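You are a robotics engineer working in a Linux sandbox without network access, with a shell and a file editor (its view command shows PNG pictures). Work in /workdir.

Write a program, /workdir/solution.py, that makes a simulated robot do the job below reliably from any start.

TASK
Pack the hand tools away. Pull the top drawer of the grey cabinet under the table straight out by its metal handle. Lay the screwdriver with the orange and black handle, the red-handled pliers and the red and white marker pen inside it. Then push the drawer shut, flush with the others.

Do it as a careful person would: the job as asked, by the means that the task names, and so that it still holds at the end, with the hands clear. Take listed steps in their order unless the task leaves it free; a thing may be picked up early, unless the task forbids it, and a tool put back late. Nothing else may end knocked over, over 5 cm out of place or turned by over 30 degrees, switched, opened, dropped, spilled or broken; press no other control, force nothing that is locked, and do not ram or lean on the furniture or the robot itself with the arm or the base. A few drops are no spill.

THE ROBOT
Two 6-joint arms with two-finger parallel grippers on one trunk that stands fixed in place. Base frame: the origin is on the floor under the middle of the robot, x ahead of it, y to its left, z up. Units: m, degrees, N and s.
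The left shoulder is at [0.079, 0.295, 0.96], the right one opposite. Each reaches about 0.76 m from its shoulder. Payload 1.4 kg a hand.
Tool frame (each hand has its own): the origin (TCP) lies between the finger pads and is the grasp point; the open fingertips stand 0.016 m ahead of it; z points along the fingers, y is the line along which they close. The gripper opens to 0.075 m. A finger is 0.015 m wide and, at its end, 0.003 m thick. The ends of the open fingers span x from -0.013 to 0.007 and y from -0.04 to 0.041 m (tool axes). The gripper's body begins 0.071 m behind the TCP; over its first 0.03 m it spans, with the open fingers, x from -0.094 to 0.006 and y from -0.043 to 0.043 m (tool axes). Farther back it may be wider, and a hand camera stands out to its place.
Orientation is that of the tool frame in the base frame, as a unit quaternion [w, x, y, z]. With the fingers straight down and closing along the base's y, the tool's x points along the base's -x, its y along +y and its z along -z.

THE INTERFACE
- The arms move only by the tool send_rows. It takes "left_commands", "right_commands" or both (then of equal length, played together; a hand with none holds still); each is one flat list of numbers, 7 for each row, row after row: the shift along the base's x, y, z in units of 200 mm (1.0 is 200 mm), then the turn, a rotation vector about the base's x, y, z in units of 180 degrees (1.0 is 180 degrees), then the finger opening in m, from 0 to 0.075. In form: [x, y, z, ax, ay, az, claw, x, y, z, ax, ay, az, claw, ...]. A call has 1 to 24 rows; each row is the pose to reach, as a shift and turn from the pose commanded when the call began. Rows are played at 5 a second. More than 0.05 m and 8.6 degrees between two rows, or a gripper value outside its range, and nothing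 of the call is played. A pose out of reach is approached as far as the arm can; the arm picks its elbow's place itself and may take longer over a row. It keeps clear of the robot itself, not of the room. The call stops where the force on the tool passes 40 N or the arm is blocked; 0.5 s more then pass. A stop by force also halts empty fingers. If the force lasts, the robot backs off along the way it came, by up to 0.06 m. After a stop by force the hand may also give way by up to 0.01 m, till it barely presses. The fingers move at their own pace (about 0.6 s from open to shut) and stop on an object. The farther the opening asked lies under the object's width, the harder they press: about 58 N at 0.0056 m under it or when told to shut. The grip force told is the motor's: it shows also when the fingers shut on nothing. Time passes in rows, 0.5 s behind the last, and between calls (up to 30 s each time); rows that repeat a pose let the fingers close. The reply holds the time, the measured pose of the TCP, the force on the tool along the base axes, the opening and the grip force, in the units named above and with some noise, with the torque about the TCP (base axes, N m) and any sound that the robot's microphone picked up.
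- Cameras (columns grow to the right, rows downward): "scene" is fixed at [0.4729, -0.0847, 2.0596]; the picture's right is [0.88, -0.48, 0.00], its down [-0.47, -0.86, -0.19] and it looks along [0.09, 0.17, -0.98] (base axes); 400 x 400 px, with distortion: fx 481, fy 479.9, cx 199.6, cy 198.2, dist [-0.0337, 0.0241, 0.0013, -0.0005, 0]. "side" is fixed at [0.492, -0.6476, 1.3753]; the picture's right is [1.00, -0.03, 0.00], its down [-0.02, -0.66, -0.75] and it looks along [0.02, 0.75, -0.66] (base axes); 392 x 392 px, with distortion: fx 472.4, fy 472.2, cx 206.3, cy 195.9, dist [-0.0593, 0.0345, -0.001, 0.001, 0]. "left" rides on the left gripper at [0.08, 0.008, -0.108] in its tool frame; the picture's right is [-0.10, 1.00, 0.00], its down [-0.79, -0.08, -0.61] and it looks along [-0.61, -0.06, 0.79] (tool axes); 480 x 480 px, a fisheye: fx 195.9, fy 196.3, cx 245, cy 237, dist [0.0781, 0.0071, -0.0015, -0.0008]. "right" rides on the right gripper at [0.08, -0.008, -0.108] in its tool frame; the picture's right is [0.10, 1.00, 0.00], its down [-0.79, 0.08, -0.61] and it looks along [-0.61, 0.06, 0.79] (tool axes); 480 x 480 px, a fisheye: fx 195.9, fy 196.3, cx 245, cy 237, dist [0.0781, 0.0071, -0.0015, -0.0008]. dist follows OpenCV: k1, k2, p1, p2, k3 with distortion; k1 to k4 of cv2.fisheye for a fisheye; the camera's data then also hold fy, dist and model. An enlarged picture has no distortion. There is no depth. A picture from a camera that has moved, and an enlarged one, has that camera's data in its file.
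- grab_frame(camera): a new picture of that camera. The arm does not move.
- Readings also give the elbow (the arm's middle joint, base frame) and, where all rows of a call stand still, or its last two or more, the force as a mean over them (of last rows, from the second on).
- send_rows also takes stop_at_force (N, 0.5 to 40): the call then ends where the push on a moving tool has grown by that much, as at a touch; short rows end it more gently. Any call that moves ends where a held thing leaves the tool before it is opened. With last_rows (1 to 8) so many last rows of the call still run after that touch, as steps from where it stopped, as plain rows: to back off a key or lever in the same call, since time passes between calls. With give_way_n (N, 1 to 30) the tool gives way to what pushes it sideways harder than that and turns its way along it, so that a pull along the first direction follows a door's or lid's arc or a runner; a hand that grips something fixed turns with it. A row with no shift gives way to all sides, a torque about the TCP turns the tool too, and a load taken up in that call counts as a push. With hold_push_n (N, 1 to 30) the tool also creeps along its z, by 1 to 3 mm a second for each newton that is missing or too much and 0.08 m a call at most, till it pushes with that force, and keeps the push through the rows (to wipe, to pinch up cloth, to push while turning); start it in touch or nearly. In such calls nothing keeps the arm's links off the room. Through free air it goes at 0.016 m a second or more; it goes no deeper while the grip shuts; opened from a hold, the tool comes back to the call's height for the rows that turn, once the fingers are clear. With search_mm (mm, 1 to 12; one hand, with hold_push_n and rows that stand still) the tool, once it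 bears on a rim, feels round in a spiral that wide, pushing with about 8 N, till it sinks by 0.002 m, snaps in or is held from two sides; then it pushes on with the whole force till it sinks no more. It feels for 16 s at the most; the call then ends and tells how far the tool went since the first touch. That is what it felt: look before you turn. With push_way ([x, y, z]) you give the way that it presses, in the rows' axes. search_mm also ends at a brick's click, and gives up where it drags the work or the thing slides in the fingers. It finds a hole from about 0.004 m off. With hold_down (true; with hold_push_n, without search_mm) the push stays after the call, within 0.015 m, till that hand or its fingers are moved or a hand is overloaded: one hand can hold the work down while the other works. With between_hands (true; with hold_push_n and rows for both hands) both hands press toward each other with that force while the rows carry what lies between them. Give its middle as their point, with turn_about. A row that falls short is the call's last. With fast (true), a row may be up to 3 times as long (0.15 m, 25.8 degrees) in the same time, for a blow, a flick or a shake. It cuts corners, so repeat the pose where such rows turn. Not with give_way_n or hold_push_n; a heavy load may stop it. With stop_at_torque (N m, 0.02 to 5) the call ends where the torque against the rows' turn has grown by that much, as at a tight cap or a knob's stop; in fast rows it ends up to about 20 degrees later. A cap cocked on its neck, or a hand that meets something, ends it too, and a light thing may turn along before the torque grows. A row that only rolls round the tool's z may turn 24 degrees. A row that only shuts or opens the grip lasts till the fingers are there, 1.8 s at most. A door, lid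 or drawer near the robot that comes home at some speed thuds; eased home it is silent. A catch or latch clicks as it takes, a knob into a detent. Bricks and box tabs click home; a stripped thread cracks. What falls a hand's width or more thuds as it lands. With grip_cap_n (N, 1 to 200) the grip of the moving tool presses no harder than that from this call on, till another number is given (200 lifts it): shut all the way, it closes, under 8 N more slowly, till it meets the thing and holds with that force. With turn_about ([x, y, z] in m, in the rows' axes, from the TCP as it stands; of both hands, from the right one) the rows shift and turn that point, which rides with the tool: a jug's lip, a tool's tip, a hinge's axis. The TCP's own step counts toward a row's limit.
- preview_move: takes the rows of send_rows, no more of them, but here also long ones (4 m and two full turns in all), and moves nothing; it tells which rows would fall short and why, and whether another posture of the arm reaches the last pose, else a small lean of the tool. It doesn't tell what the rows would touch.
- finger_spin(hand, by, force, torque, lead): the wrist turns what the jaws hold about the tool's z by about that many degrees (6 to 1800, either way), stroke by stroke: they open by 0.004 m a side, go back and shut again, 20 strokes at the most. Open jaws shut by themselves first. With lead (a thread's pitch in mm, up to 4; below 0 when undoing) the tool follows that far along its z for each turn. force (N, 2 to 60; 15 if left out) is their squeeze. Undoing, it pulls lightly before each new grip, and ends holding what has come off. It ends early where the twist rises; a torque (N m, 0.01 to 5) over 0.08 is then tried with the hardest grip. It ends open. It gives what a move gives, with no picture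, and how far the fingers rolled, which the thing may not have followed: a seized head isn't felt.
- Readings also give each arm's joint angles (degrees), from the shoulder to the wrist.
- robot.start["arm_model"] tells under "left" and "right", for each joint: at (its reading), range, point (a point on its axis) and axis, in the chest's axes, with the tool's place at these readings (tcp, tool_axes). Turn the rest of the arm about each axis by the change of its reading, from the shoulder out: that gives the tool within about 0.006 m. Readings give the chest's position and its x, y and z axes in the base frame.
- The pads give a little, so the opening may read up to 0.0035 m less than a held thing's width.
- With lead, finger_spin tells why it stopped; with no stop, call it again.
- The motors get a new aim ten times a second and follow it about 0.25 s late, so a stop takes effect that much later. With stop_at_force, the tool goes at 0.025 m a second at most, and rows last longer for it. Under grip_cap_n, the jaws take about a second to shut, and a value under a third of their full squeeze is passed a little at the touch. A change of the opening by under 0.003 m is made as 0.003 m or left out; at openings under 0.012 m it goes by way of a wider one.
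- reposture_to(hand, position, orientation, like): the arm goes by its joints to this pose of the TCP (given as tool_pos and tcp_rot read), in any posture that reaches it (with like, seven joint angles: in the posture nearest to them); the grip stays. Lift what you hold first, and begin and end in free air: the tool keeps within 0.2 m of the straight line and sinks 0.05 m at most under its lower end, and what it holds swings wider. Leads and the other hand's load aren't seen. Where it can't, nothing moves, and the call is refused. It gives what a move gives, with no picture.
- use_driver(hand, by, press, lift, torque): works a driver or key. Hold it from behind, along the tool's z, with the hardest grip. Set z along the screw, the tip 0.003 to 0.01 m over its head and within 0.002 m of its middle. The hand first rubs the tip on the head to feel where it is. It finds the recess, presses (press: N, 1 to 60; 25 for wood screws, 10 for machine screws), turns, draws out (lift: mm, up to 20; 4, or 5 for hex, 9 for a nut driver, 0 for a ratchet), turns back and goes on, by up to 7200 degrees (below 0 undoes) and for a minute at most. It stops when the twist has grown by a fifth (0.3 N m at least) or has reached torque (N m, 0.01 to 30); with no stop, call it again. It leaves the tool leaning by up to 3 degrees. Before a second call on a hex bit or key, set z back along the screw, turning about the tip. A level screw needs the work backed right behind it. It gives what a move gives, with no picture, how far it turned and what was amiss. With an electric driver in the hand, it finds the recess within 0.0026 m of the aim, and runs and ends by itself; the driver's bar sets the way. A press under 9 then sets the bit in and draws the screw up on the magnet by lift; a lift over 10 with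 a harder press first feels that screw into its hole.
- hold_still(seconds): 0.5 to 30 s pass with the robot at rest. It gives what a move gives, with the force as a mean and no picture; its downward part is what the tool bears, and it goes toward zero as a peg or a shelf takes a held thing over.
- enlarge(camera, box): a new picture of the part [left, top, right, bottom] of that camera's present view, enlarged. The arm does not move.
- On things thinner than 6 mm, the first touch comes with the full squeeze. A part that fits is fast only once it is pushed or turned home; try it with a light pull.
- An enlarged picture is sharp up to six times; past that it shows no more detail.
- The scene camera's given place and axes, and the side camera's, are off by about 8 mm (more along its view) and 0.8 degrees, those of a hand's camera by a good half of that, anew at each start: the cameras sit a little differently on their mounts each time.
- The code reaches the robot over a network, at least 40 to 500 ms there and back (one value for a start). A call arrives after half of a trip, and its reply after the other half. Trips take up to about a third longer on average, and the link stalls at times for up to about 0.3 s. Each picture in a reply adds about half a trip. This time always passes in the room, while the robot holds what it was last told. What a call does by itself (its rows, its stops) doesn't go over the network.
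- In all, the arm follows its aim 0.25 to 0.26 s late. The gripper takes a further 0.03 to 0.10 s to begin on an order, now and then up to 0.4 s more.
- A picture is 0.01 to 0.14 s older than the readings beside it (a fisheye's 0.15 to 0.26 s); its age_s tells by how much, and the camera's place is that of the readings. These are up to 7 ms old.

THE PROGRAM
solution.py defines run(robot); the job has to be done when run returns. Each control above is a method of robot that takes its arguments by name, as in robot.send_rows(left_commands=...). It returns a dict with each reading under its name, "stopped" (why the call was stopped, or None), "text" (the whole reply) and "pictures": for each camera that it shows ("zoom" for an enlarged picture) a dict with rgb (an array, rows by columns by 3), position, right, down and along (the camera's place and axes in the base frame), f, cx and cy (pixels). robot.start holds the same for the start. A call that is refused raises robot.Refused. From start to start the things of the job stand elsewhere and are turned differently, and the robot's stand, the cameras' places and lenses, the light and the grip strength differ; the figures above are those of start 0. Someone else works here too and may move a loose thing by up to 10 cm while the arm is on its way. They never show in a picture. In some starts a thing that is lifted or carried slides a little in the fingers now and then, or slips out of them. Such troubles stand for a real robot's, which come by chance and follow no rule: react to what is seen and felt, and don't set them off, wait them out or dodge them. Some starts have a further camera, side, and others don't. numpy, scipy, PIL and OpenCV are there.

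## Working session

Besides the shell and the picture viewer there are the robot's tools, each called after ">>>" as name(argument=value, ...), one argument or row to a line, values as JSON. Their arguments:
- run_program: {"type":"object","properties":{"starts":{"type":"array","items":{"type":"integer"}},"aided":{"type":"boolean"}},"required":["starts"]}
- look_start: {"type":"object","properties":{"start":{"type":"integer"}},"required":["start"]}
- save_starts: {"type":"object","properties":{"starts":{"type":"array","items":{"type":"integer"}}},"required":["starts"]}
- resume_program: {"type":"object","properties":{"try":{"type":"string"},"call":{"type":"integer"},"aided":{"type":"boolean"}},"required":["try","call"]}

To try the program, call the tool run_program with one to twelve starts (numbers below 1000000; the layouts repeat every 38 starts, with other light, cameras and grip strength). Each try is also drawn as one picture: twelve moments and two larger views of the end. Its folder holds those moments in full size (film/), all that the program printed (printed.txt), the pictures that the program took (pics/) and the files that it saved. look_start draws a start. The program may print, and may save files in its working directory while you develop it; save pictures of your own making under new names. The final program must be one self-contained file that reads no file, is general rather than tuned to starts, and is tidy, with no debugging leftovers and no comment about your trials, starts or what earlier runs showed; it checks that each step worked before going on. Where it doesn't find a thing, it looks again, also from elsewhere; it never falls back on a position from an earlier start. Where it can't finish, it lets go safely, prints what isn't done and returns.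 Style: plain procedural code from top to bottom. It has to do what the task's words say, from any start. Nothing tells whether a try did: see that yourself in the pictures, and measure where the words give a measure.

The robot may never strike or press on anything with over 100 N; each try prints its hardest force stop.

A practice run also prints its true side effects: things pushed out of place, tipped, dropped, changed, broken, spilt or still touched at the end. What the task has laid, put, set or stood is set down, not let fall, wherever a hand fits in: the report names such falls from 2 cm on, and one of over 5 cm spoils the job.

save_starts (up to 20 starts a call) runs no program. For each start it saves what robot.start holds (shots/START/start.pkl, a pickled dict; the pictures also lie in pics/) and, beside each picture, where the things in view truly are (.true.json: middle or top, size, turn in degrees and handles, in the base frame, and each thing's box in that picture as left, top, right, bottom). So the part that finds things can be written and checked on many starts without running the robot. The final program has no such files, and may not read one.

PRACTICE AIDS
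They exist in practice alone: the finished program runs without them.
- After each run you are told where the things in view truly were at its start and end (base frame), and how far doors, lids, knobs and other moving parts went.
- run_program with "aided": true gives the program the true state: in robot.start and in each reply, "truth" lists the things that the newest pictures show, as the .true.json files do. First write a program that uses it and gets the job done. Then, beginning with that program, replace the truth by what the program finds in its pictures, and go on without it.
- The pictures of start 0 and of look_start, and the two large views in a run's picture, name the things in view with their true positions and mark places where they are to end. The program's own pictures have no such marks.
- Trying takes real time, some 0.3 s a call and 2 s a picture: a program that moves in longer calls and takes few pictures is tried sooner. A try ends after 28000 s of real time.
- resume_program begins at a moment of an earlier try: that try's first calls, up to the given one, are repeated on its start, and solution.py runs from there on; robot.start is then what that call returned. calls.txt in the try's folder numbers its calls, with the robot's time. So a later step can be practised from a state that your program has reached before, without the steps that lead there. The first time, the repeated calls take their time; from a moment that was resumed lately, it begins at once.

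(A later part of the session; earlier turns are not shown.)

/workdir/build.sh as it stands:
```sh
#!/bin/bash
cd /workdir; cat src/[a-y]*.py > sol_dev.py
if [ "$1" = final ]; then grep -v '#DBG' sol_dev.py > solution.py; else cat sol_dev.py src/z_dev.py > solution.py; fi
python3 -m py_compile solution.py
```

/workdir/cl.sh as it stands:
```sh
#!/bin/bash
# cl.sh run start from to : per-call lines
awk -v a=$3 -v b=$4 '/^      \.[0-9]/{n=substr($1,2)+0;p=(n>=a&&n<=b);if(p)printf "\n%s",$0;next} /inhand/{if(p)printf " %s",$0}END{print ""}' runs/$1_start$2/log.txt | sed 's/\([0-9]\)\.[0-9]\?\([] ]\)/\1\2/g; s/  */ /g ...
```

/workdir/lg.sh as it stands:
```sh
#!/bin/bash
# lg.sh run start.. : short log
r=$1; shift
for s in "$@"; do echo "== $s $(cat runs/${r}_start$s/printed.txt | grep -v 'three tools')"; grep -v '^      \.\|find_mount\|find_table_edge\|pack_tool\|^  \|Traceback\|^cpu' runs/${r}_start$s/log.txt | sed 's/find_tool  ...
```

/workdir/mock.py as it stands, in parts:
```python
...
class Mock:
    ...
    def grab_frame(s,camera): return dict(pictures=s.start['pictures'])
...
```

>>> run_program(
  starts=[392,393,394,395,396,397,398,399,400,401,402,403],
)

```text
start 392: the program ran to its end; ended at 445 s after 223 calls; force stops 0; side effects: none; picture: runs/041_start392/film.png
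truly, at the start (base frame, m): top drawer middle [0.585, 0.062, 0.537], slid to 0.0 (shut 0.0, open 0.315); cross screwdriver middle [0.416, 0.238, 0.775], turned -126.0 degrees; pliers middle [0.686, 0.392, 0.768], turned 147.0 degrees; marker pen middle [0.499, -0.005, 0.769], turned 11.0 degrees; parts brush middle [0.559, 0.332, 0.768], turned -37.0 degrees; sponge middle [0.7, 0.219, 0.776]; scorched armature middle [0.401, 0.517, 0.768], turned -53.0 degrees; rear wheelset middle [0.454, 0.519, 0.769], turned -70.0 degrees; parts tray middle [0.421, 0.534, 0.767], turned -45.0 degrees; split tyre middle [0.382, 0.544, 0.767], turned -45.0 degrees; motor armature middle [0.43, 0.555, 0.768], turned -25.0 degrees; chipped motor magnet middle [0.402, 0.578, 0.768], turned -45.0 degrees
truly, at the end (base frame, m): top drawer middle [0.585, 0.062, 0.537], slid to 0.0001 (shut 0.0, open 0.315); cross screwdriver middle [0.624, 0.151, 0.531], turned 65.0 degrees; pliers middle [0.663, 0.101, 0.523], turned -135.0 degrees; marker pen middle [0.551, 0.106, 0.525], turned 46.0 degrees; parts box lid middle [0.235, 0.727, 0.786], turned to 6.8 degrees (shut 0.0, open 172.0); parts box middle [0.235, 0.726, 0.77], turned -45.0 degrees; parts tray middle [0.421, 0.534, 0.767], turned -45.0 degrees; motor armature middle [0.43, 0.555, 0.768], turned -25.0 degrees; rear wheelset middle [0.454, 0.519, 0.769], turned -70.0 degrees; speed controller middle [0.042, 0.919, 0.779], turned -45.0 degrees
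truly, parts that move: top drawer slides from 0 (shut) to 315 (open) mm: 0 at the start, 0 to 296.9 on the way, 0.1 at the end; parts box lid turns from 0 (shut) to 172 (open) degrees: 6.8 at the start, 6.8 to 6.8 on the way, 6.8 at the end; gauss meter button slides from 0 (shut) to 3 (open) mm: -0 at the start, -0 to -0 on the way, -0 at the end; second drawer slides from 0 (shut) to 315 (open) mm: 0 at the start, 0 to 0 on the way, 0 at the end; third drawer slides from 0 (shut) to 315 (open) mm: 0 at the start, 0 to 0 on the way, 0 at the end; fourth drawer slides from 0 (shut) to 315 (open) mm: 0 at the start, 0 to 0 on the way, 0 at the end; armature tester button slides from 0 (shut) to 3 (open) mm: -0 at the start, -0 to -0 on the way, -0 at the end; cleaner start button slides from 0 (shut) to 3 (open) mm: -0 at the start, -0 to -0 on the way, -0 at the end
The three tools are in the drawer, and it is shut.

start 393: the program ran to its end; ended at 412 s after 192 calls; force stops 0; side effects: none; picture: runs/041_start393/film.png
truly, at the start (base frame, m): top drawer middle [0.585, 0.133, 0.537], slid to 0.0 (shut 0.0, open 0.315); cross screwdriver middle [0.361, 0.369, 0.775], turned 125.0 degrees; pliers middle [0.59, 0.523, 0.768], turned -47.0 degrees; marker pen middle [0.598, 0.098, 0.769], turned 177.0 degrees; parts brush middle [0.559, 0.403, 0.768], turned -37.0 degrees; scorched armature middle [0.401, 0.588, 0.768], turned -53.0 degrees; sponge middle [0.7, 0.29, 0.776]; rear wheelset middle [0.454, 0.589, 0.769], turned -70.0 degrees; parts tray middle [0.421, 0.605, 0.767], turned -45.0 degrees; split tyre middle [0.382, 0.615, 0.767], turned -45.0 degrees
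truly, at the end (base frame, m): top drawer middle [0.585, 0.133, 0.537], slid to -0.0 (shut 0.0, open 0.315); cross screwdriver middle [0.61, 0.213, 0.531], turned 43.0 degrees; pliers middle [0.631, 0.124, 0.524], turned -124.0 degrees; marker pen middle [0.599, 0.155, 0.525], turned 55.0 degrees; scorched armature middle [0.401, 0.588, 0.768], turned -53.0 degrees; parts tray middle [0.421, 0.605, 0.767], turned -45.0 degrees; motor armature middle [0.43, 0.625, 0.768], turned -25.0 degrees; rear wheelset middle [0.454, 0.589, 0.769], turned -70.0 degrees
truly, parts that move: top drawer slides from 0 (shut) to 315 (open) mm: 0 at the start, 0 to 299.7 on the way, -0 at the end; gauss meter button slides from 0 (shut) to 3 (open) mm: -0 at the start, -0 to -0 on the way, -0 at the end; second drawer slides from 0 (shut) to 315 (open) mm: 0 at the start, 0 to 0 on the way, 0 at the end; third drawer slides from 0 (shut) to 315 (open) mm: 0 at the start, 0 to 0 on the way, 0 at the end; fourth drawer slides from 0 (shut) to 315 (open) mm: 0 at the start, 0 to 0 on the way, 0 at the end; fifth drawer slides from 0 (shut) to 315 (open) mm: 0 at the start, 0 to 0 on the way, 0 at the end; armature tester button slides from 0 (shut) to 3 (open) mm: -0 at the start, -0 to -0 on the way, -0 at the end; cleaner start button slides from 0 (shut) to 3 (open) mm: -0 at the start, -0 to -0 on the way, -0 at the end
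The three tools are in the drawer, and it is shut.

start 394: the program ran to its end; ended at 618 s after 318 calls; force stops 0; side effects: none; picture: runs/041_start394/film.png
truly, at the start (base frame, m): top drawer middle [0.656, 0.062, 0.537], slid to 0.0 (shut 0.0, open 0.315); cross screwdriver middle [0.527, 0.219, 0.775], turned -104.0 degrees; pliers middle [0.734, 0.424, 0.768], turned 45.0 degrees; marker pen middle [0.543, 0.075, 0.769], turned -115.0 degrees; parts brush middle [0.629, 0.332, 0.768], turned -37.0 degrees
truly, at the end (base frame, m): top drawer middle [0.656, 0.062, 0.537], slid to -0.0 (shut 0.0, open 0.315); cross screwdriver middle [0.759, 0.104, 0.531], turned 15.0 degrees; pliers middle [0.695, 0.161, 0.535], turned 60.0 degrees; marker pen middle [0.66, 0.041, 0.528], turned -31.0 degrees; parts box latch middle [0.279, 0.704, 0.782], turned to 13.0 degrees (shut 0.0, open 110.0); parts box lid middle [0.306, 0.727, 0.786], turned to 6.8 degrees (shut 0.0, open 172.0); parts box middle [0.306, 0.726, 0.77], turned -45.0 degrees; slot car chassis middle [0.319, 0.722, 0.771], turned -45.0 degrees; brush holder middle [0.348, 0.695, 0.769], turned -45.0 degrees; parts tray middle [0.491, 0.534, 0.767], turned -45.0 degrees
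truly, parts that move: top drawer slides from 0 (shut) to 315 (open) mm: 0 at the start, 0 to 293.7 on the way, -0 at the end; parts box latch turns from 0 (shut) to 110 (open) degrees: 13 at the start, 13 to 13 on the way, 13 at the end; parts box lid turns from 0 (shut) to 172 (open) degrees: 6.8 at the start, 6.8 to 6.8 on the way, 6.8 at the end; second drawer slides from 0 (shut) to 315 (open) mm: 0 at the start, 0 to 0 on the way, 0 at the end; third drawer slides from 0 (shut) to 315 (open) mm: 0 at the start, 0 to 0 on the way, 0 at the end; armature tester button slides from 0 (shut) to 3 (open) mm: -0 at the start, -0 to -0 on the way, -0 at the end; gauss meter button slides from 0 (shut) to 3 (open) mm: -0 at the start, -0 to -0 on the way, -0 at the end; cleaner start button slides from 0 (shut) to 3 (open) mm: -0 at the start, -0 to -0 on the way, -0 at the end
The three tools are in the drawer, and it is shut.

start 395: the program ran to its end; ended at 706 s after 335 calls; force stops 0; side effects: none; picture: runs/041_start395/film.png
truly, at the start (base frame, m): top drawer middle [0.656, 0.062, 0.537], slid to 0.0 (shut 0.0, open 0.315); cross screwdriver middle [0.369, 0.296, 0.775], turned -128.0 degrees; pliers middle [0.727, 0.439, 0.768], turned 119.0 degrees; marker pen middle [0.58, 0.164, 0.769], turned 72.0 degrees; parts brush middle [0.629, 0.332, 0.768], turned -37.0 degrees; scorched armature middle [0.472, 0.517, 0.768], turned -53.0 degrees; split tyre middle [0.453, 0.544, 0.767], turned -45.0 degrees; rear wheelset middle [0.525, 0.519, 0.769], turned -70.0 degrees; parts tray middle [0.491, 0.534, 0.767], turned -45.0 degrees; motor armature middle [0.5, 0.555, 0.768], turned -25.0 degrees; chipped motor magnet middle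 [0.472, 0.578, 0.768], turned -45.0 degrees
truly, at the end (base frame, m): top drawer middle [0.656, 0.062, 0.537], slid to 0.0001 (shut 0.0, open 0.315); cross screwdriver middle [0.686, 0.145, 0.531], turned 56.0 degrees; pliers middle [0.73, 0.079, 0.524], turned -136.0 degrees; marker pen middle [0.713, 0.116, 0.525], turned -124.0 degrees; parts box latch middle [0.279, 0.704, 0.782], turned to 13.0 degrees (shut 0.0, open 110.0); motor end bell middle [0.273, 0.741, 0.773], turned -42.0 degrees; parts box lid middle [0.306, 0.727, 0.786], turned to 6.8 degrees (shut 0.0, open 172.0); parts box middle [0.306, 0.726, 0.77], turned -45.0 degrees; slot car chassis middle [0.319, 0.722, 0.771], turned -45.0 degrees; slot car chassis middle [0.327, 0.728, 0.771], turned -45.0 degrees; brush holder middle [0.348, 0.695, 0.769], turned -45.0 degrees; slot car chassis middle [0.334, 0.735, 0.771], turned -45.0 degrees; speed controller middle [0.113, 0.919, 0.779], turned -45.0 degrees; parts tray middle [0.491, 0.534, 0.767], turned -45.0 degrees
truly, parts that move: top drawer slides from 0 (shut) to 315 (open) mm: 0 at the start, 0 to 283.4 on the way, 0.1 at the end; parts box latch turns from 0 (shut) to 110 (open) degrees: 13 at the start, 13 to 13 on the way, 13 at the end; parts box lid turns from 0 (shut) to 172 (open) degrees: 6.8 at the start, 6.8 to 6.8 on the way, 6.8 at the end; second drawer slides from 0 (shut) to 315 (open) mm: 0 at the start, 0 to 0 on the way, 0 at the end; third drawer slides from 0 (shut) to 315 (open) mm: 0 at the start, 0 to 0 on the way, 0 at the end; armature tester button slides from 0 (shut) to 3 (open) mm: -0 at the start, -0 to -0 on the way, -0 at the end; gauss meter button slides from 0 (shut) to 3 (open) mm: -0 at the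 start, -0 to -0 on the way, -0 at the end; bench scale tare button slides from 0 (shut) to 2 (open) mm: -0 at the start, -0 to -0 on the way, -0 at the end
Trouble: the screwdriver slipped out of the fingers.
Trouble: the pliers slipped out of the fingers.
The three tools are in the drawer, and it is shut.

start 396: the program ran to its end; ended at 406 s after 185 calls; force stops 0; side effects: none; picture: runs/041_start396/film.png
truly, at the start (base frame, m): top drawer middle [0.585, 0.062, 0.537], slid to 0.0 (shut 0.0, open 0.315); cross screwdriver middle [0.333, 0.245, 0.775], turned -55.0 degrees; pliers middle [0.655, 0.395, 0.768], turned -94.0 degrees; marker pen middle [0.529, 0.159, 0.769], turned -17.0 degrees; parts brush middle [0.558, 0.333, 0.768], turned -37.0 degrees; scorched armature middle [0.401, 0.517, 0.768], turned -53.0 degrees
truly, at the end (base frame, m): top drawer middle [0.585, 0.062, 0.537], slid to -0.0 (shut 0.0, open 0.315); cross screwdriver middle [0.616, 0.134, 0.531], turned 44.0 degrees; pliers middle [0.665, 0.07, 0.523], turned -137.0 degrees; marker pen middle [0.653, 0.136, 0.525], turned 44.0 degrees; parts box latch middle [0.209, 0.704, 0.782], turned to 13.0 degrees (shut 0.0, open 110.0); parts box lid middle [0.235, 0.727, 0.786], turned to 6.8 degrees (shut 0.0, open 172.0); motor end bell middle [0.202, 0.741, 0.773], turned -42.0 degrees; parts box middle [0.235, 0.726, 0.77], turned -45.0 degrees; slot car chassis middle [0.248, 0.722, 0.771], turned -45.0 degrees; slot car chassis middle [0.256, 0.729, 0.771], turned -45.0 degrees; slot car chassis middle [0.263, 0.735, 0.771], turned -45.0 degrees; parts tray middle [0.421, 0.534, 0.767], turned -45.0 degrees; speed controller middle [0.042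, 0.919, 0.779], turned -45.0 degrees; rear wheelset middle [0.454, 0.519, 0.769], turned -70.0 degrees; gauss meter button middle [0.494, 0.654, 0.787], slid to -0.0 (shut 0.0, open 0.003)
truly, parts that move: top drawer slides from 0 (shut) to 315 (open) mm: 0 at the start, 0 to 296.1 on the way, -0 at the end; parts box latch turns from 0 (shut) to 110 (open) degrees: 13 at the start, 13 to 13 on the way, 13 at the end; parts box lid turns from 0 (shut) to 172 (open) degrees: 6.8 at the start, 6.8 to 6.8 on the way, 6.8 at the end; second drawer slides from 0 (shut) to 315 (open) mm: 0 at the start, 0 to 0 on the way, 0 at the end; third drawer slides from 0 (shut) to 315 (open) mm: 0 at the start, 0 to 0 on the way, 0 at the end; armature tester button slides from 0 (shut) to 3 (open) mm: -0 at the start, -0 to -0 on the way, -0 at the end; gauss meter button slides from 0 (shut) to 3 (open) mm: -0 at the start, -0 to -0 on the way, -0 at the end; fourth drawer slides from 0 (shut) to 315 (open) mm: 0 at the start, 0 to 0 on the way, 0 at the end
The three tools are in the drawer, and it is shut.

start 397: the program ran to its end; ended at 626 s after 304 calls; force stops 0; side effects: none; picture: runs/041_start397/film.png
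truly, at the start (base frame, m): top drawer middle [0.585, 0.062, 0.537], slid to 0.0 (shut 0.0, open 0.315); cross screwdriver middle [0.275, 0.278, 0.775], turned 44.0 degrees; pliers middle [0.713, 0.374, 0.768], turned -68.0 degrees; marker pen middle [0.638, 0.085, 0.769], turned -175.0 degrees; parts brush middle [0.559, 0.332, 0.768], turned -37.0 degrees; scorched armature middle [0.401, 0.517, 0.768], turned -53.0 degrees
truly, at the end (base frame, m): top drawer middle [0.585, 0.062, 0.537], slid to -0.0 (shut 0.0, open 0.315); cross screwdriver middle [0.612, 0.136, 0.531], turned 55.0 degrees; pliers middle [0.638, 0.034, 0.523], turned -118.0 degrees; marker pen middle [0.636, 0.13, 0.523], turned -120.0 degrees; parts box latch middle [0.209, 0.704, 0.782], turned to 13.0 degrees (shut 0.0, open 110.0); parts box lid middle [0.235, 0.727, 0.786], turned to 6.8 degrees (shut 0.0, open 172.0); parts box middle [0.235, 0.726, 0.77], turned -45.0 degrees; slot car chassis middle [0.248, 0.722, 0.771], turned -45.0 degrees; slot car chassis middle [0.256, 0.728, 0.771], turned -45.0 degrees; slot car chassis middle [0.263, 0.735, 0.771], turned -45.0 degrees; speed controller middle [0.042, 0.919, 0.779], turned -45.0 degrees; parts tray middle [0.421, 0.534, 0.767], turned -45.0 degrees; rear wheelset middle [0.454, 0.519, 0.769], turned -70.0 degrees; gauss meter middle [0.509, 0.693, 0.772], turned -45.0 degrees
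truly, parts that move: top drawer slides from 0 (shut) to 315 (open) mm: 0 at the start, 0 to 303.3 on the way, -0 at the end; parts box latch turns from 0 (shut) to 110 (open) degrees: 13 at the start, 13 to 13 on the way, 13 at the end; parts box lid turns from 0 (shut) to 172 (open) degrees: 6.8 at the start, 6.8 to 6.8 on the way, 6.8 at the end; throttle plunger slides from 0 (shut) to 13 (open) mm: -0 at the start, -0 to -0 on the way, -0 at the end; second drawer slides from 0 (shut) to 315 (open) mm: 0 at the start, 0 to 0 on the way, 0 at the end; third drawer slides from 0 (shut) to 315 (open) mm: 0 at the start, 0 to 0 on the way, 0 at the end; fourth drawer slides from 0 (shut) to 315 (open) mm: 0 at the start, 0 to 0 on the way, 0 at the end; bench scale tare button slides from 0 (shut) to 2 (open) mm: -0 at the start, -0 to -0 on the way, -0 at the end
Trouble: the screwdriver slipped out of the fingers.
The three tools are in the drawer, and it is shut.

start 398: the program ran to its end; ended at 568 s after 242 calls; force stops 0; side effects: none; picture: runs/041_start398/film.png
truly, at the start (base frame, m): top drawer middle [0.585, 0.133, 0.537], slid to 0.0 (shut 0.0, open 0.315); cross screwdriver middle [0.368, 0.289, 0.775], turned -124.0 degrees; pliers middle [0.684, 0.521, 0.768], turned -34.0 degrees; marker pen middle [0.7, 0.144, 0.769], turned 113.0 degrees; parts brush middle [0.559, 0.403, 0.768], turned -37.0 degrees; sponge middle [0.7, 0.29, 0.776]; scorched armature middle [0.401, 0.588, 0.768], turned -53.0 degrees
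truly, at the end (base frame, m): top drawer middle [0.585, 0.133, 0.537], slid to -0.0 (shut 0.0, open 0.315); cross screwdriver middle [0.607, 0.208, 0.527], turned 41.0 degrees; pliers middle [0.644, 0.113, 0.523], turned -120.0 degrees; marker pen middle [0.606, 0.154, 0.523], turned -121.0 degrees; parts box latch middle [0.209, 0.774, 0.782], turned to 13.0 degrees (shut 0.0, open 110.0); parts box lid middle [0.235, 0.798, 0.786], turned to 6.8 degrees (shut 0.0, open 172.0); brush holder middle [0.277, 0.766, 0.769], turned -45.0 degrees; slot car chassis middle [0.248, 0.793, 0.771], turned -45.0 degrees; parts box middle [0.235, 0.797, 0.77], turned -45.0 degrees; scorched armature middle [0.401, 0.588, 0.768], turned -53.0 degrees; parts tray middle [0.421, 0.605, 0.767], turned -45.0 degrees; motor armature middle [0.43, 0.625, 0.768], turned -25.0 degrees; rear wheelset middle [0.454, 0.589, 0.769], turned -70.0 degrees; throttle plunger middle [0.037, 0.984, 0.81], slid to -0.0 (shut 0.0, open 0.013); speed controller middle [0.042, 0.99, 0.779], turned -45.0 degrees
truly, parts that move: top drawer slides from 0 (shut) to 315 (open) mm: 0 at the start, 0 to 289.3 on the way, -0 at the end; throttle plunger slides from 0 (shut) to 13 (open) mm: -0 at the start, -0 to -0 on the way, -0 at the end; gauss meter button slides from 0 (shut) to 3 (open) mm: -0 at the start, -0 to -0 on the way, -0 at the end; second drawer slides from 0 (shut) to 315 (open) mm: 0 at the start, 0 to 0 on the way, 0 at the end; third drawer slides from 0 (shut) to 315 (open) mm: 0 at the start, 0 to 0 on the way, 0 at the end; fourth drawer slides from 0 (shut) to 315 (open) mm: 0 at the start, 0 to 0 on the way, 0 at the end; fifth drawer slides from 0 (shut) to 315 (open) mm: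 0 at the start, 0 to 0 on the way, 0 at the end; armature tester button slides from 0 (shut) to 3 (open) mm: -0 at the start, -0 to -0 on the way, -0 at the end
The three tools are in the drawer, and it is shut.

start 399: the program ran to its end; ended at 546 s after 260 calls; force stops 0; side effects: none; picture: runs/041_start399/film.png
truly, at the start (base frame, m): top drawer middle [0.621, 0.168, 0.537], slid to 0.0 (shut 0.0, open 0.315); cross screwdriver middle [0.394, 0.428, 0.775], turned -50.0 degrees; pliers middle [0.693, 0.522, 0.768], turned -180.0 degrees; marker pen middle [0.6, 0.053, 0.769], turned -98.0 degrees; parts brush middle [0.594, 0.438, 0.768], turned -37.0 degrees
truly, at the end (base frame, m): top drawer middle [0.621, 0.168, 0.537], slid to 0.0 (shut 0.0, open 0.315); cross screwdriver middle [0.634, 0.246, 0.531], turned 48.0 degrees; pliers middle [0.696, 0.209, 0.523], turned 58.0 degrees; marker pen middle [0.653, 0.233, 0.524], turned -130.0 degrees; parts box latch middle [0.244, 0.81, 0.782], turned to 13.0 degrees (shut 0.0, open 110.0); parts box lid middle [0.27, 0.833, 0.786], turned to 6.8 degrees (shut 0.0, open 172.0); motor end bell middle [0.238, 0.847, 0.773], turned -42.0 degrees; brush holder middle [0.313, 0.801, 0.769], turned -45.0 degrees; parts box middle [0.27, 0.832, 0.77], turned -45.0 degrees; slot car chassis middle [0.284, 0.828, 0.771], turned -45.0 degrees; slot car chassis middle [0.292, 0.835, 0.771], turned -45.0 degrees; body clip middle [0.319, 0.815, 0.769], turned -45.0 degrees; slot car chassis middle [0.298, 0.841, 0.771], turned -45.0 degrees; scorched armature middle [0.436, 0.623, 0.768], turned -53.0 degrees; parts tray middle [0.456, 0.64, 0.767], turned -45.0 degrees;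 motor armature middle [0.465, 0.661, 0.768], turned -25.0 degrees
truly, parts that move: top drawer slides from 0 (shut) to 315 (open) mm: 0 at the start, 0 to 281.3 on the way, 0 at the end; second drawer slides from 0 (shut) to 315 (open) mm: 0 at the start, 0 to 0 on the way, 0 at the end; third drawer slides from 0 (shut) to 315 (open) mm: 0 at the start, 0 to 0 on the way, 0 at the end; fourth drawer slides from 0 (shut) to 315 (open) mm: 0 at the start, 0 to 0 on the way, 0 at the end; armature tester button slides from 0 (shut) to 3 (open) mm: -0 at the start, -0 to -0 on the way, -0 at the end; gauss meter button slides from 0 (shut) to 3 (open) mm: -0 at the start, -0 to -0 on the way, -0 at the end; parts box latch turns from 0 (shut) to 110 (open) degrees: 13 at the start, 13 to 13 on the way, 13 at the end; parts box lid turns from 0 (shut) to 172 (open) degrees: 6.8 at the start, 6.8 to 6.8 on the way, 6.8 at the end
The three tools are in the drawer, and it is shut.

start 400: the program ran to its end; ended at 523 s after 197 calls; force stops 0; side effects: marker was dropped, not set down; marker pen was let fall 30 cm into its place; picture: runs/041_start400/film.png
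truly, at the start (base frame, m): top drawer middle [0.585, 0.133, 0.537], slid to 0.0 (shut 0.0, open 0.315); cross screwdriver middle [0.41, 0.212, 0.775], turned -73.0 degrees; pliers middle [0.645, 0.482, 0.768], turned -49.0 degrees; marker pen middle [0.672, 0.173, 0.769], turned 134.0 degrees; parts brush middle [0.559, 0.403, 0.768], turned -37.0 degrees; scorched armature middle [0.401, 0.588, 0.768], turned -53.0 degrees; sponge middle [0.7, 0.29, 0.776]; rear wheelset middle [0.454, 0.589, 0.769], turned -70.0 degrees; parts tray middle [0.421, 0.605, 0.767], turned -45.0 degrees; split tyre middle [0.382, 0.615, 0.767], turned -45.0 degrees; cleaning rag middle [0.611, 0.156, 0.623], its own corners [[0.452, 0.147, 0.623], [0.613, 0.0, 0.624], [0.762, 0.162, 0.623], [0.601, 0.309, 0.624]], 100% lying open
truly, at the end (base frame, m): top drawer middle [0.585, 0.133, 0.537], slid to -0.0 (shut 0.0, open 0.315); cross screwdriver middle [0.599, 0.205, 0.531], turned 35.0 degrees; pliers middle [0.622, 0.101, 0.524], turned -117.0 degrees; marker pen middle [0.519, 0.096, 0.525], turned -45.0 degrees; parts box latch middle [0.209, 0.774, 0.782], turned to 13.0 degrees (shut 0.0, open 110.0); parts box lid middle [0.235, 0.798, 0.786], turned to 6.8 degrees (shut 0.0, open 172.0); motor bulkhead middle [0.209, 0.803, 0.766], turned 39.0 degrees; motor end bell middle [0.202, 0.812, 0.773], turned -42.0 degrees; parts box middle [0.235, 0.797, 0.77], turned -45.0 degrees; slot car chassis middle [0.248, 0.793, 0.771], turned -45.0 degrees; brush holder middle [0.277, 0.766, 0.769], turned -45.0 degrees; front axle middle [0.216, 0.824, 0.776], turned -38.0 degrees; slot car chassis middle [0.256, 0.799, 0.771], turned -45.0 degrees; front axle middle [0.219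, 0.831, 0.777], turned -35.0 degrees; body clip middle [0.284, 0.78, 0.769], turned -45.0 degrees; rear axle middle [0.213, 0.837, 0.773], turned -58.0 degrees
truly, parts that move: top drawer slides from 0 (shut) to 315 (open) mm: 0 at the start, 0 to 286.9 on the way, -0 at the end; throttle plunger slides from 0 (shut) to 13 (open) mm: -0 at the start, -0 to -0 on the way, -0 at the end; second drawer slides from 0 (shut) to 315 (open) mm: 0 at the start, 0 to 0 on the way, 0 at the end; third drawer slides from 0 (shut) to 315 (open) mm: 0 at the start, 0 to 0 on the way, 0 at the end; fourth drawer slides from 0 (shut) to 315 (open) mm: 0 at the start, 0 to 0 on the way, 0 at the end; armature tester button slides from 0 (shut) to 3 (open) mm: -0 at the start, -0 to -0 on the way, -0 at the end; parts box latch turns from 0 (shut) to 110 (open) degrees: 13 at the start, 13 to 13 on the way, 13 at the end; parts box lid turns from 0 (shut) to 172 (open) degrees: 6.8 at the start, 6.8 to 6.8 on the way, 6.8 at the end
Trouble: the marker slipped out of the fingers.
The three tools are in the drawer, and it is shut.

start 401: the program ran to its end; ended at 470 s after 187 calls; force stops 0; side effects: none; picture: runs/041_start401/film.png
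truly, at the start (base frame, m): top drawer middle [0.585, 0.133, 0.537], slid to 0.0 (shut 0.0, open 0.315); cross screwdriver middle [0.392, 0.301, 0.775], turned -171.0 degrees; pliers middle [0.648, 0.446, 0.768], turned 109.0 degrees; marker pen middle [0.547, 0.108, 0.769], turned -53.0 degrees; parts brush middle [0.558, 0.403, 0.768], turned -37.0 degrees; scorched armature middle [0.401, 0.588, 0.768], turned -53.0 degrees; rear wheelset middle [0.454, 0.59, 0.769], turned -70.0 degrees
truly, at the end (base frame, m): top drawer middle [0.585, 0.133, 0.537], slid to -0.0 (shut 0.0, open 0.315); cross screwdriver middle [0.613, 0.227, 0.531], turned 43.0 degrees; pliers middle [0.687, 0.148, 0.523], turned 47.0 degrees; marker pen middle [0.636, 0.21, 0.525], turned 48.0 degrees; parts box lid middle [0.235, 0.798, 0.786], turned to 6.8 degrees (shut 0.0, open 172.0); parts tray middle [0.42, 0.605, 0.767], turned -45.0 degrees; rear wheelset middle [0.454, 0.59, 0.769], turned -70.0 degrees; gauss meter button middle [0.494, 0.725, 0.787], slid to -0.0 (shut 0.0, open 0.003); speed controller middle [0.042, 0.99, 0.779], turned -45.0 degrees
truly, parts that move: top drawer slides from 0 (shut) to 315 (open) mm: 0 at the start, 0 to 302.3 on the way, -0 at the end; parts box latch turns from 0 (shut) to 110 (open) degrees: 13 at the start, 13 to 13 on the way, 13 at the end; parts box lid turns from 0 (shut) to 172 (open) degrees: 6.8 at the start, 6.8 to 6.8 on the way, 6.8 at the end; second drawer slides from 0 (shut) to 315 (open) mm: 0 at the start, 0 to 0 on the way, 0 at the end; third drawer slides from 0 (shut) to 315 (open) mm: 0 at the start, 0 to 0 on the way, 0 at the end; armature tester button slides from 0 (shut) to 3 (open) mm: -0 at the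 start, -0 to -0 on the way, -0 at the end; gauss meter button slides from 0 (shut) to 3 (open) mm: -0 at the start, -0 to -0 on the way, -0 at the end; cleaner start button slides from 0 (shut) to 3 (open) mm: -0 at the start, -0 to -0 on the way, -0 at the end
The three tools are in the drawer, and it is shut.

start 402: the program ran to its end; ended at 437 s after 198 calls; force stops 0; side effects: none; picture: runs/041_start402/film.png
truly, at the start (base frame, m): top drawer middle [0.515, 0.203, 0.537], slid to 0.0 (shut 0.0, open 0.315); cross screwdriver middle [0.327, 0.253, 0.775], turned -163.0 degrees; pliers middle [0.58, 0.57, 0.768], turned -128.0 degrees; marker pen middle [0.648, 0.197, 0.769], turned -157.0 degrees; parts brush middle [0.488, 0.474, 0.768], turned -37.0 degrees; sponge middle [0.629, 0.361, 0.776]; scorched armature middle [0.33, 0.658, 0.768], turned -53.0 degrees; rear wheelset middle [0.384, 0.66, 0.769], turned -70.0 degrees; parts tray middle [0.35, 0.675, 0.767], turned -45.0 degrees; split tyre middle [0.311, 0.686, 0.767], turned -45.0 degrees; motor armature middle [0.359, 0.696, 0.768], turned -25.0 degrees; cleaning rag middle [0.54, 0.227, 0.623], its own corners [[0.381, 0.218, 0.623], [0.542, 0.071, 0.624], [0.691, 0.233, 0.623], [0.531, 0.38, 0.624]], 100% lying open; chipped motor magnet middle [0.331, 0.72, 0.768], turned -45.0 degrees; armature tester button middle [0.525, 0.694, 0.787], slid to -0.0 (shut 0.0, open 0.003)
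truly, at the end (base frame, m): top drawer middle [0.515, 0.203, 0.537], slid to -0.0 (shut 0.0, open 0.315); cross screwdriver middle [0.555, 0.301, 0.531], turned 46.0 degrees; pliers middle [0.604, 0.248, 0.523], turned -131.0 degrees; marker pen middle [0.537, 0.228, 0.525], turned 61.0 degrees; parts box latch middle [0.138, 0.845, 0.782], turned to 13.0 degrees (shut 0.0, open 110.0); parts tray middle [0.35, 0.675, 0.767], turned -45.0 degrees; parts box lid middle [0.164, 0.869, 0.786], turned to 6.8 degrees (shut 0.0, open 172.0); rear wheelset middle [0.384, 0.66, 0.769], turned -70.0 degrees; body clip middle [0.213, 0.85, 0.769], turned -45.0 degrees; slot car chassis middle [0.178, 0.863, 0.771], turned -45.0 degrees; parts box middle [0.164, 0.867, 0.77], turned -45.0 degrees; slot car chassis middle [0.186, 0.87, 0.771], turned -45.0 degrees; slot car chassis middle [0.192, 0.877, 0.771], turned -45.0 degrees; gauss meter button middle [0.424, 0.795, 0.787], slid to -0.0 (shut 0.0, open 0.003); parts brush middle [0.488, 0.474, 0.768], turned -37.0 degrees; gauss meter middle [0.438, 0.834, 0.772], turned -45.0 degrees
truly, parts that move: top drawer slides from 0 (shut) to 315 (open) mm: 0 at the start, 0 to 308.3 on the way, -0 at the end; armature tester button slides from 0 (shut) to 3 (open) mm: -0 at the start, -0 to -0 on the way, -0 at the end; parts box latch turns from 0 (shut) to 110 (open) degrees: 13 at the start, 13 to 13 on the way, 13 at the end; parts box lid turns from 0 (shut) to 172 (open) degrees: 6.8 at the start, 6.8 to 6.8 on the way, 6.8 at the end; second drawer slides from 0 (shut) to 315 (open) mm: 0 at the start, 0 to 0 on the way, 0 at the end; third drawer slides from 0 (shut) to 315 (open) mm: 0 at the start, 0 to 0 on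 the way, 0 at the end; fourth drawer slides from 0 (shut) to 315 (open) mm: 0 at the start, 0 to 0 on the way, 0 at the end; bench scale tare button slides from 0 (shut) to 2 (open) mm: -0 at the start, -0 to -0 on the way, -0 at the end
The three tools are in the drawer, and it is shut.

start 403: the program ran to its end; ended at 478 s after 237 calls; force stops 0; side effects: none; picture: runs/041_start403/film.png
truly, at the start (base frame, m): top drawer middle [0.585, 0.062, 0.537], slid to 0.0 (shut 0.0, open 0.315); cross screwdriver middle [0.457, 0.243, 0.775], turned -11.0 degrees; pliers middle [0.656, 0.422, 0.768], turned -26.0 degrees; marker pen middle [0.655, -0.016, 0.769], turned 106.0 degrees; parts tray middle [0.421, 0.534, 0.767], turned -45.0 degrees; motor armature middle [0.429, 0.555, 0.768], turned -25.0 degrees; rear wheelset middle [0.454, 0.519, 0.769], turned -70.0 degrees; motor armature middle [0.261, 0.678, 0.765], turned -150.0 degrees; motor armature middle [0.255, 0.687, 0.774], turned -107.0 degrees; brush holder middle [0.277, 0.695, 0.769], turned -45.0 degrees; parts box latch middle [0.209, 0.704, 0.782], turned to 13.0 degrees (shut 0.0, open 110.0); body clip middle [0.284, 0.709, 0.769], turned -45.0 degrees; parts box lid middle [0.235, 0.727, 0.786], turned to 6.8 degrees (shut 0.0, open 172.0); slot car chassis middle [0.248, 0.722, 0.771], turned -45.0 degrees; slot car chassis middle [0.256, 0.729, 0.771], turned -45.0 degrees; parts box middle [0.235, 0.726, 0.77], turned -45.0 degrees
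truly, at the end (base frame, m): top drawer middle [0.585, 0.062, 0.537], slid to -0.0 (shut 0.0, open 0.315); cross screwdriver middle [0.615, 0.136, 0.531], turned 39.0 degrees; pliers middle [0.622, 0.043, 0.524], turned -118.0 degrees; marker pen middle [0.682, 0.128, 0.524], turned -121.0 degrees; parts box latch middle [0.209, 0.704, 0.782], turned to 13.0 degrees (shut 0.0, open 110.0); parts box lid middle [0.235, 0.727, 0.786], turned to 6.8 degrees (shut 0.0, open 172.0); parts box middle [0.235, 0.726, 0.77], turned -45.0 degrees; slot car chassis middle [0.248, 0.722, 0.771], turned -45.0 degrees; brush holder middle [0.277, 0.695, 0.769], turned -45.0 degrees; slot car chassis middle [0.256, 0.729, 0.771], turned -45.0 degrees; slot car chassis middle [0.263, 0.735, 0.771], turned -45.0 degrees; body clip middle [0.284, 0.709, 0.769], turned -45.0 degrees; parts tray middle [0.421, 0.534, 0.767], turned -45.0 degrees; rear wheelset middle [0.454, 0.519, 0.769], turned -70.0 degrees; gauss meter button middle [0.494, 0.654, 0.787], slid to -0.0 (shut 0.0, open 0.003)
truly, parts that move: top drawer slides from 0 (shut) to 315 (open) mm: 0 at the start, 0 to 295.1 on the way, -0 at the end; parts box latch turns from 0 (shut) to 110 (open) degrees: 13 at the start, 13 to 13 on the way, 13 at the end; parts box lid turns from 0 (shut) to 172 (open) degrees: 6.8 at the start, 6.8 to 6.8 on the way, 6.8 at the end; second drawer slides from 0 (shut) to 315 (open) mm: 0 at the start, 0 to 0 on the way, 0 at the end; third drawer slides from 0 (shut) to 315 (open) mm: 0 at the start, 0 to 0 on the way, 0 at the end; armature tester button slides from 0 (shut) to 3 (open) mm: -0 at the start, -0 to -0 on the way, -0 at the end; gauss meter button slides from 0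 (shut) to 3 (open) mm: -0 at the start, -0 to -0 on the way, -0 at the end; cleaner start button slides from 0 (shut) to 3 (open) mm: -0 at the start, -0 to -0 on the way, -0 at the end
The three tools are in the drawer, and it is shut.
```

```bash
cd /workdir && ./build.sh
```

```text
(no output)
```

>>> run_program(
  starts=[400],
  aided=true,
)

```text
start 400: the program ran to its end; ended at 516 s after 223 calls; force stops 0; side effects: none; picture: runs/042_start400/film.png
truly, at the start (base frame, m): top drawer middle [0.585, 0.133, 0.537], slid to 0.0 (shut 0.0, open 0.315); cross screwdriver middle [0.41, 0.212, 0.775], turned -73.0 degrees; pliers middle [0.645, 0.482, 0.768], turned -49.0 degrees; marker pen middle [0.672, 0.173, 0.769], turned 134.0 degrees; parts brush middle [0.559, 0.403, 0.768], turned -37.0 degrees; scorched armature middle [0.401, 0.588, 0.768], turned -53.0 degrees; sponge middle [0.7, 0.29, 0.776]; rear wheelset middle [0.454, 0.589, 0.769], turned -70.0 degrees; parts tray middle [0.421, 0.605, 0.767], turned -45.0 degrees; split tyre middle [0.382, 0.615, 0.767], turned -45.0 degrees; cleaning rag middle [0.611, 0.156, 0.623], its own corners [[0.452, 0.147, 0.623], [0.613, 0.0, 0.624], [0.762, 0.162, 0.623], [0.601, 0.309, 0.624]], 100% lying open
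truly, at the end (base frame, m): top drawer middle [0.585, 0.133, 0.537], slid to 0.0 (shut 0.0, open 0.315); cross screwdriver middle [0.594, 0.206, 0.531], turned 44.0 degrees; pliers middle [0.623, 0.1, 0.524], turned -116.0 degrees; marker pen middle [0.586, 0.128, 0.528], turned 61.0 degrees; parts tray middle [0.421, 0.605, 0.767], turned -45.0 degrees; motor armature middle [0.43, 0.625, 0.768], turned -25.0 degrees; rear wheelset middle [0.454, 0.589, 0.769], turned -70.0 degrees; throttle plunger middle [0.037, 0.984, 0.81], slid to -0.0 (shut 0.0, open 0.013); speed controller middle [0.042, 0.99, 0.779], turned -45.0 degrees; gauss meter button middle [0.494, 0.725, 0.787], slid to -0.0 (shut 0.0, open 0.003)
truly, parts that move: top drawer slides from 0 (shut) to 315 (open) mm: 0 at the start, 0 to 287.4 on the way, 0 at the end; throttle plunger slides from 0 (shut) to 13 (open) mm: -0 at the start, -0 to -0 on the way, -0 at the end; second drawer slides from 0 (shut) to 315 (open) mm: 0 at the start, 0 to 0 on the way, 0 at the end; third drawer slides from 0 (shut) to 315 (open) mm: 0 at the start, 0 to 0 on the way, 0 at the end; fourth drawer slides from 0 (shut) to 315 (open) mm: 0 at the start, 0 to 0 on the way, 0 at the end; armature tester button slides from 0 (shut) to 3 (open) mm: -0 at the start, -0 to -0 on the way, -0 at the end; parts box latch turns from 0 (shut) to 110 (open) degrees: 13 at the start, 13 to 13 on the way, 13 at the end; parts box lid turns from 0 (shut) to 172 (open) degrees: 6.8 at the start, 6.8 to 6.8 on the way, 6.8 at the end
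Trouble: the marker slipped out of the fingers.
The three tools are in the drawer, and it is shut.
```

```bash
cd /workdir && ./lg.sh 042 400 | cut -c1-170 | sed -n '/mar/,$p'; n=$(grep "lay_down False" runs/042_start400/log.txt | cut -d' ' -f1); ./cl.sh 042 400 $((n-6)) $n | cut -c1-200; echo; awk '{printf "%s:%s:%s ", $1,$2,substr($4,1,4)}' runs/041_start400/calls.txt | tr ' ' '\n' | sed -n '128,170p' | tr '\n' ' '; echo; awk '{printf "%s:%s:%s ", $1,$2,substr($4,1,4)}' runs/042_start400/calls.txt | tr ' ' '\n' | sed -n '145,165p' | tr '\n' ' '
```

```text
== 400 Trouble: the marker slipped out of the fingers.

7 cab ( .728) <.000,-.003,-.002,-1>
10 cab ( .778) <-.003,-.005,-.001,-1>
19 open_drawer None .297 true .2874
21 scr .72 s <-.011,-.009,-.015,-1> [L 0 0 5 5 .4 <.080,-.040,180>] 
25 scr .84 l <-.013,-.013,-.015,-0> [L 0 0 5 5 .4 <.080,-.040,180>] 
28 scr .83 l <-.014,-.005,-.015,-0> fd -.001 
40 scr .76 l <-.016,.000,-.015,0>
40 still_there True pick True 
54 find_drawer -.004 fd .003 
67 lay True TRUE<.071,-.046,.531,179>t0
73 scr .71 rD <-.005,-.010,-.015,2>
76 pli .79 sp.00 s <-.010,.002,-.008,1> [L 0 2 10 25 2.2 <.120,.040,15>] 
79 pli .87 sp.00 l <.001,-.000,-.008,1> [L 0 2 10 25 2.2 <.120,.040,15>] 
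82 pli .86 sp.00 l <-.001,.003,-.008,1> fd -.000 
95 pli .81 sp.00 l <-.007,.007,-.008,0>
95 still_there True pick True 
107 find_drawer .012 fd -.005 
120 lay True TRUE<.125,.045,.524,16>t1
126 pli .74 sp.00 rD <-.003,.022,-.008,3>
129 mar .82 s <.011,.007,-.009,-0> [L 180 6 15 20 2.3 <.020,.000,-75>] 
133 mar .85 l <.009,.006,-.009,-1> [L 180 6 15 20 2.3 <.020,.000,-75>] 
136 mar .79 l <.015,.001,-.009,-1> fd -.001 
149 mar .72 l <.018,-.005,-.009,-2>
149 still_there True pick True 
157 lay False TRUE<-.260,.011,.768,-86>t54
160 mar .81 s <.011,.007,-.008,-0> [L 180 3 10 30 2.1 <.120,.000,-165>] 
164 mar .86 l <.005,.006,-.008,-1> [L 180 3 10 30 2.3 <.120,.000,-165>] 
167 mar .81 l <.008,.000,-.008,-1> fd -.002 
178 mar .75 l <.010,-.006,-.008,-1>
178 still_there True pick True 
191 find_drawer -.002 fd .005 
## moved 201 marker pen [-10. 6. 1.] .0
202 lay True TRUE<.133,.003,.528,-164>t54
208 mar .78 rD <-.001,-.013,-.012,3>
IN <.071,-.046,.531,179>t0 <.126,.049,.524,19>t2 <.133,.003,.528,-164>t54 <.171,.016,.518,104>t0 .2874
!! 217 run/shut_drawer/push_home/nudge/reach {'heard': 'click'}
220 push_home True (-.031 .068 .564)
221 shut_drawer True 

 .151 l1 [649 202 775] lag [3 -3 19] rot [-0 -0 0] F [-6 0 4] gap 0.0328 0 [12 74 36 44 90 -38]
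 .152 l1 [649 201 773] lag [3 -4 19] rot [-0 -1 0] F [0 -1 4] gap 0.0218 0 [12 73 39 42 90 -38]
 .153 l6 [651 202 773] lag [5 -2 18] rot [-0 -1 0] F [-5 0 4] gap 0.0196 6 [12 73 38 42 90 -38] ih [-5 5 13] 2 1
 .154 l6 [651 202 773] lag [5 -2 18] rot [-0 -1 0] F [1 -1 4] gap 0.0194 10 [12 73 39 42 90 -38] ih [-5 4 13] 1 1
 .155 l6 [651 203 773] lag [5 -2 18] rot [-0 -1 0] F [-1 -0 3] gap 0.0193 24 [12 73 39 42 90 -38] ih [-5 4 13] 1 1
 .156 l6 [653 203 773] lag [7 -2 18] rot [-0 -2 0] F [-3 0 4] gap 0.0189 53 [12 74 37 42 90 -38] ih [-5 5 13] 2 1
 .157 l8 [635 203 856] lag [7 0 -20] rot [0 -0 -0] F [-6 1 -0] gap 0 37 [12 66 32 56 90 -38] ih [5 -15 -69] 7 54

128:336.4:send 129:336.8:grab 130:348.3:send 131:349.5:send 132:350.9:hold 133:351.3:grab 134:354.9:send 135:356.3:hold 136:356.8:grab 137:360.9:send 138:362.4:send 139:363.7:send 140:364.8:send 141:366.0:send 142:367.1:send 143:368.3:send 144:369.5:send 145:370.7:send 146:371.9:send 147:373.3:hold 148:373.8:grab 149:377.0:send 150:378.3:send 151:380.0:send 152:381.8:send 153:382.9:send 154:385.3:send 155:387.4:send 156:389.6:send 157:391.8:send 158:394.6:send 159:399.2:send 160:406.1:send 161:407.9:send 162:408.3:grab 163:413.0:grab 164:422.2:send 165:423.6:hold 166:424.1:grab 167:432.2:send 168:433.7:hold 169:434.2:grab 170:441.2:send 
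145:341.9:send 146:343.0:send 147:344.2:send 148:345.7:hold 149:346.2:grab 150:348.8:send 151:350.4:send 152:352.1:send 153:354.4:send 154:356.6:send 155:358.8:send 156:360.9:send 157:363.8:send 158:370.2:send 159:371.6:send 160:372.0:grab 161:381.4:send 162:382.8:send 163:384.2:hold 164:384.8:grab 165:387.6:send 
```

```bash
cd /workdir && ./cl.sh 029 200 184 194 | cut -c1-200; ./lg.sh 029 200 | cut -c1-150 | tail -22; ls runs/041_start400/pics | tr '\n' ' '; grep -n "def find_tool" -A48 src/b_see*.py | cut -d- -f3- | cut -c1-130
```

```text
 .184 r1 [546 62 784] lag [0 -0 16] rot [0 -0 0] F [-7 -6 4] gap 0.0443 0 [36 72 38 50 101 92]
 .185 r1 [546 62 784] lag [0 -0 19] rot [0 -0 0] F [-7 -6 4] gap 0.0443 0 [36 72 38 50 101 92]
 .186 r1 [546 62 784] lag [0 -0 22] rot [0 -0 0] F [-7 -6 5] gap 0.0443 0 [36 72 38 50 101 92]
 .187 r1 [547 63 782] lag [0 -0 22] rot [0 -0 0] F [-3 -2 6] gap 0.0333 0 [36 72 38 50 101 92]
 .188 r1 [548 64 780] lag [1 -0 22] rot [0 -0 0] F [-3 -5 6] gap 0.0222 0 [36 73 36 51 101 92]
 .189 r6 [551 66 779] lag [4 2 21] rot [0 -1 0] F [-6 -5 4] gap 0.0161 7 [36 73 37 49 100 92] ih [-0 -0 7] 1 36
 .190 r6 [551 66 779] lag [4 2 21] rot [0 -1 0] F [-6 -3 4] gap 0.0161 7 [36 73 37 49 100 92] ih [-0 -0 7] 1 36
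 .191 r6 [551 66 779] lag [4 2 22] rot [1 -1 0] F [0 -0 5] gap 0.0158 22 [36 73 37 48 101 92] ih [-0 0 7] 1 36
 .192 r6 [552 67 779] lag [4 2 21] rot [1 -1 0] F [0 0 5] gap 0.0156 60 [36 73 37 48 101 92] ih [-1 -0 7] 1 36
 .193 r7 [537 54 852] lag [0 -0 -10] rot [-0 0 0] F [11 8 -1] gap 0.0156 59 [35 66 35 60 100 92] ih [1 -0 5] 1 38
 .194 r24 [525 30 852] lag [54 75 31] rot [6 7 -95] F [0 0 0] gap 0 45 [30 66 34 59 83 46] ih [21 180 -282] -59 166
146 find_drawer -.006 fd -.003 
159 lay True TRUE<.048,-.028,.523,-164>t1
162 pli .73 sp.00 rD <-.007,.012,-.007,0>
165 mar .80 s <-.018,.015,-.009,1> [R 180 4 15 10 2.0 <.180,-.010,60>] 
169 mar .87 r <-.001,.004,-.009,-1> [R 180 4 20 10 2.3 <.180,-.010,60>] 
172 mar .87 r <-.000,.003,-.009,-1> fd .006 
183 mar .86 r <.007,.003,-.009,-0>
183 still_there True 
## moved 188 marker pen [ 7. 4. -1.] .0 pick True 
194 lay False TRUE<.116,.011,.552,-116>t166
197 mar .49 s <-.077,.008,.235,4>
198 mar .37 s <.641,-.820,.235,-65>
201 mar .37 l <.712,-.731,.235,-90>
204 mar .41 l <.625,-.770,.235,-53>
207 mar .33 l <.164,-.139,.235,119>
210 mar .43 l <.633,-.809,.235,-50>
213 mar .37 l <.709,-.739,.235,-93>
218 mar .80 rD <.002,.007,-.009,1>
IN <.055,.042,.531,178>t8 <.048,-.028,.523,-164>t1 <.201,-.023,.525,-103>t54 <.158,.004,.518,100>t0 .285
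!! 228 run/shut_drawer/push_home/nudge/reach {'heard': 'click'}
230 push_home True (-.027 .082 .566)
231 shut_drawer True 
000_left.json 000_left.png 000_right.json 000_right.png 000_scene.json 000_scene.png 000_side.json 000_side.png 004_scene.json 004_scene.png 009_right.json 009_right.png 013_right.json 013_right.png 029_scene.json 029_scene.png 034_left.json 034_left.png 038_left.json 038_left.png 053_left.json 053_left.png 071_left.json 071_left.png 095_right.json 095_right.png 099_scene.json 099_scene.png 103_left.json 103_left.png 106_left.json 106_left.png 120_left.json 120_left.png 136_left.json 136_left.png 156_right.json 156_right.png 160_scene.json 160_scene.png 164_left.json 164_left.png 168_left.json 168_left.png 180_left.json 180_left.png 196_scene.json 196_scene.png 197_side.json 197_side.png 200_left.json 200_left.png 204_left.json 204_left.png 207_left.json 207_left.png 210_left.json 210_left.png 214_left.json 214_left.png 219_right.json 219_right.png src/b_see.py:111:def find_tool(pic, name, near, within, tracking=False):
    """The best match for a tool that lies on the level of the frame near, within a distance of it.

    With tracking, near is where the tool was last seen: it has hardly turned, and has more likely stayed than not.
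    A match is x, y, yaw, scale in length, scale in width and splay.
    """
    middle, surface_z, heading = near[:2, 3], near[2, 3], np.degrees(np.arctan2(near[1, 0], near[0, 0]))
    view = level_view(pic, middle, within + 0.12, surface_z + HALF_HEIGHT[name], 0.002)
    ground = WOOD if surface_z > FRONT_TOP_Z else DRAWER_GREY
    redness = cv2.GaussianBlur(view.colour[..., 0], (0, 0), 1.2)
    redness = (ndimage.white_tophat(redness, 21) * view.seen)[::2, ::2].ravel()
    seeds = view.xy[::2, ::2].reshape(-1, 2)[np.argsort(-redness)[:1500]]

    def pattern(x, y, yaw, cell, rim):
        eye = moved(np.linalg.inv(pose_of(x, y, surface_z, yaw)), [pic["position"]])[0]
        return tool_pattern(name, ground, cell, rim, eye)

    def doubt(middles):
        distance = np.linalg.norm(middles - middle, axis=-1)
        return (distance > within) + 0.12 * tracking * np.minimum(distance / 0.06, 1) ** 2

    def refined(start):
        points, expected = pattern(*start[:3], 0.002, 0.01)
        front = points[:, 0] > 0.014
        parts = [front | ~front] + ([] if tracking else [front, ~front])    # each half on its own tells the way round
        matchers = [matcher(view, expected[part]) for part in parts]

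        def fit(trials):
            shapes = placed(splayed(name, points, trials[:, 5:, None]) * trials[:, None, 3:5], trials)
            matches = [likeness(shapes[:, part]) for likeness, part in zip(matchers, parts)]
            return np.mean(matches, axis=0) - ((trials[:, 3:5] - 1) ** 2).sum(1)

        best, score = climb(fit, start, [0.004, 0.004, 3, 0.04, 0.04, 0.03], count=120)
        return best, score - doubt(best[:2])

    starts, scores, results = [], [], []
    for yaw in heading + (np.arange(-30, 31, 6) if tracking else np.arange(0, 360, 6)):
        points, expected = pattern(*middle, yaw, 0.0066, 0.012)
        likeness = matcher(view, expected)
        for splay in (0, 0.12, 0.24) if name in HINGE_X else (0,):
            outline = placed(splayed(name, np.vstack([ANCHOR[name], points]), splay), [0, 0, yaw])[0]
            middles = seeds - outline[0]
            starts.append(np.c_[middles, np.tile([yaw, 1, 1, splay], (len(seeds), 1))])
            scores.append(likeness(middles[:, None] + outline[1:]) - doubt(middles))
    starts, scores = np.vstack(starts), np.hstack(scores)
    for _ in range(4):
        start = starts[scores.argmax()]
        results.append(refined(start))
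        alike = np.cos(np.radians(starts[:, 2] - start[2])) > 0.8
```

View /workdir/runs/041_start400/pics/219_right.png

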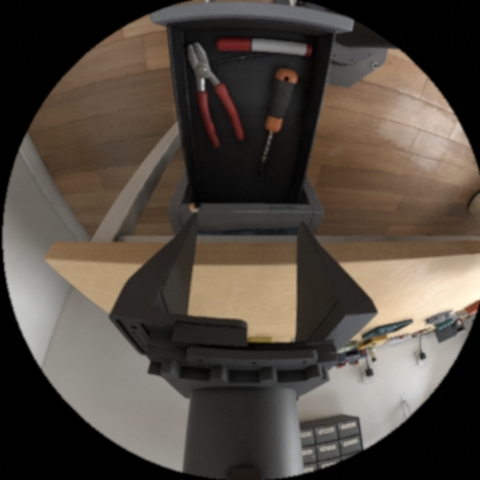

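```bash
cd /workdir && cat > solution.py <<'E'
def run(robot):
    s=robot.start
    print(s['stopped'], s['left_tool_pos'], s['left_finger_gap'], s['left_grip_force'], s.get('heard'))
    r=robot.grab_frame(camera='left')
    print([(t['name'],t.get('centre')) if isinstance(t,dict) else t for t in r.get('truth',[]) if 'marker' in str(t)])
E
```

```text
(no output)
```

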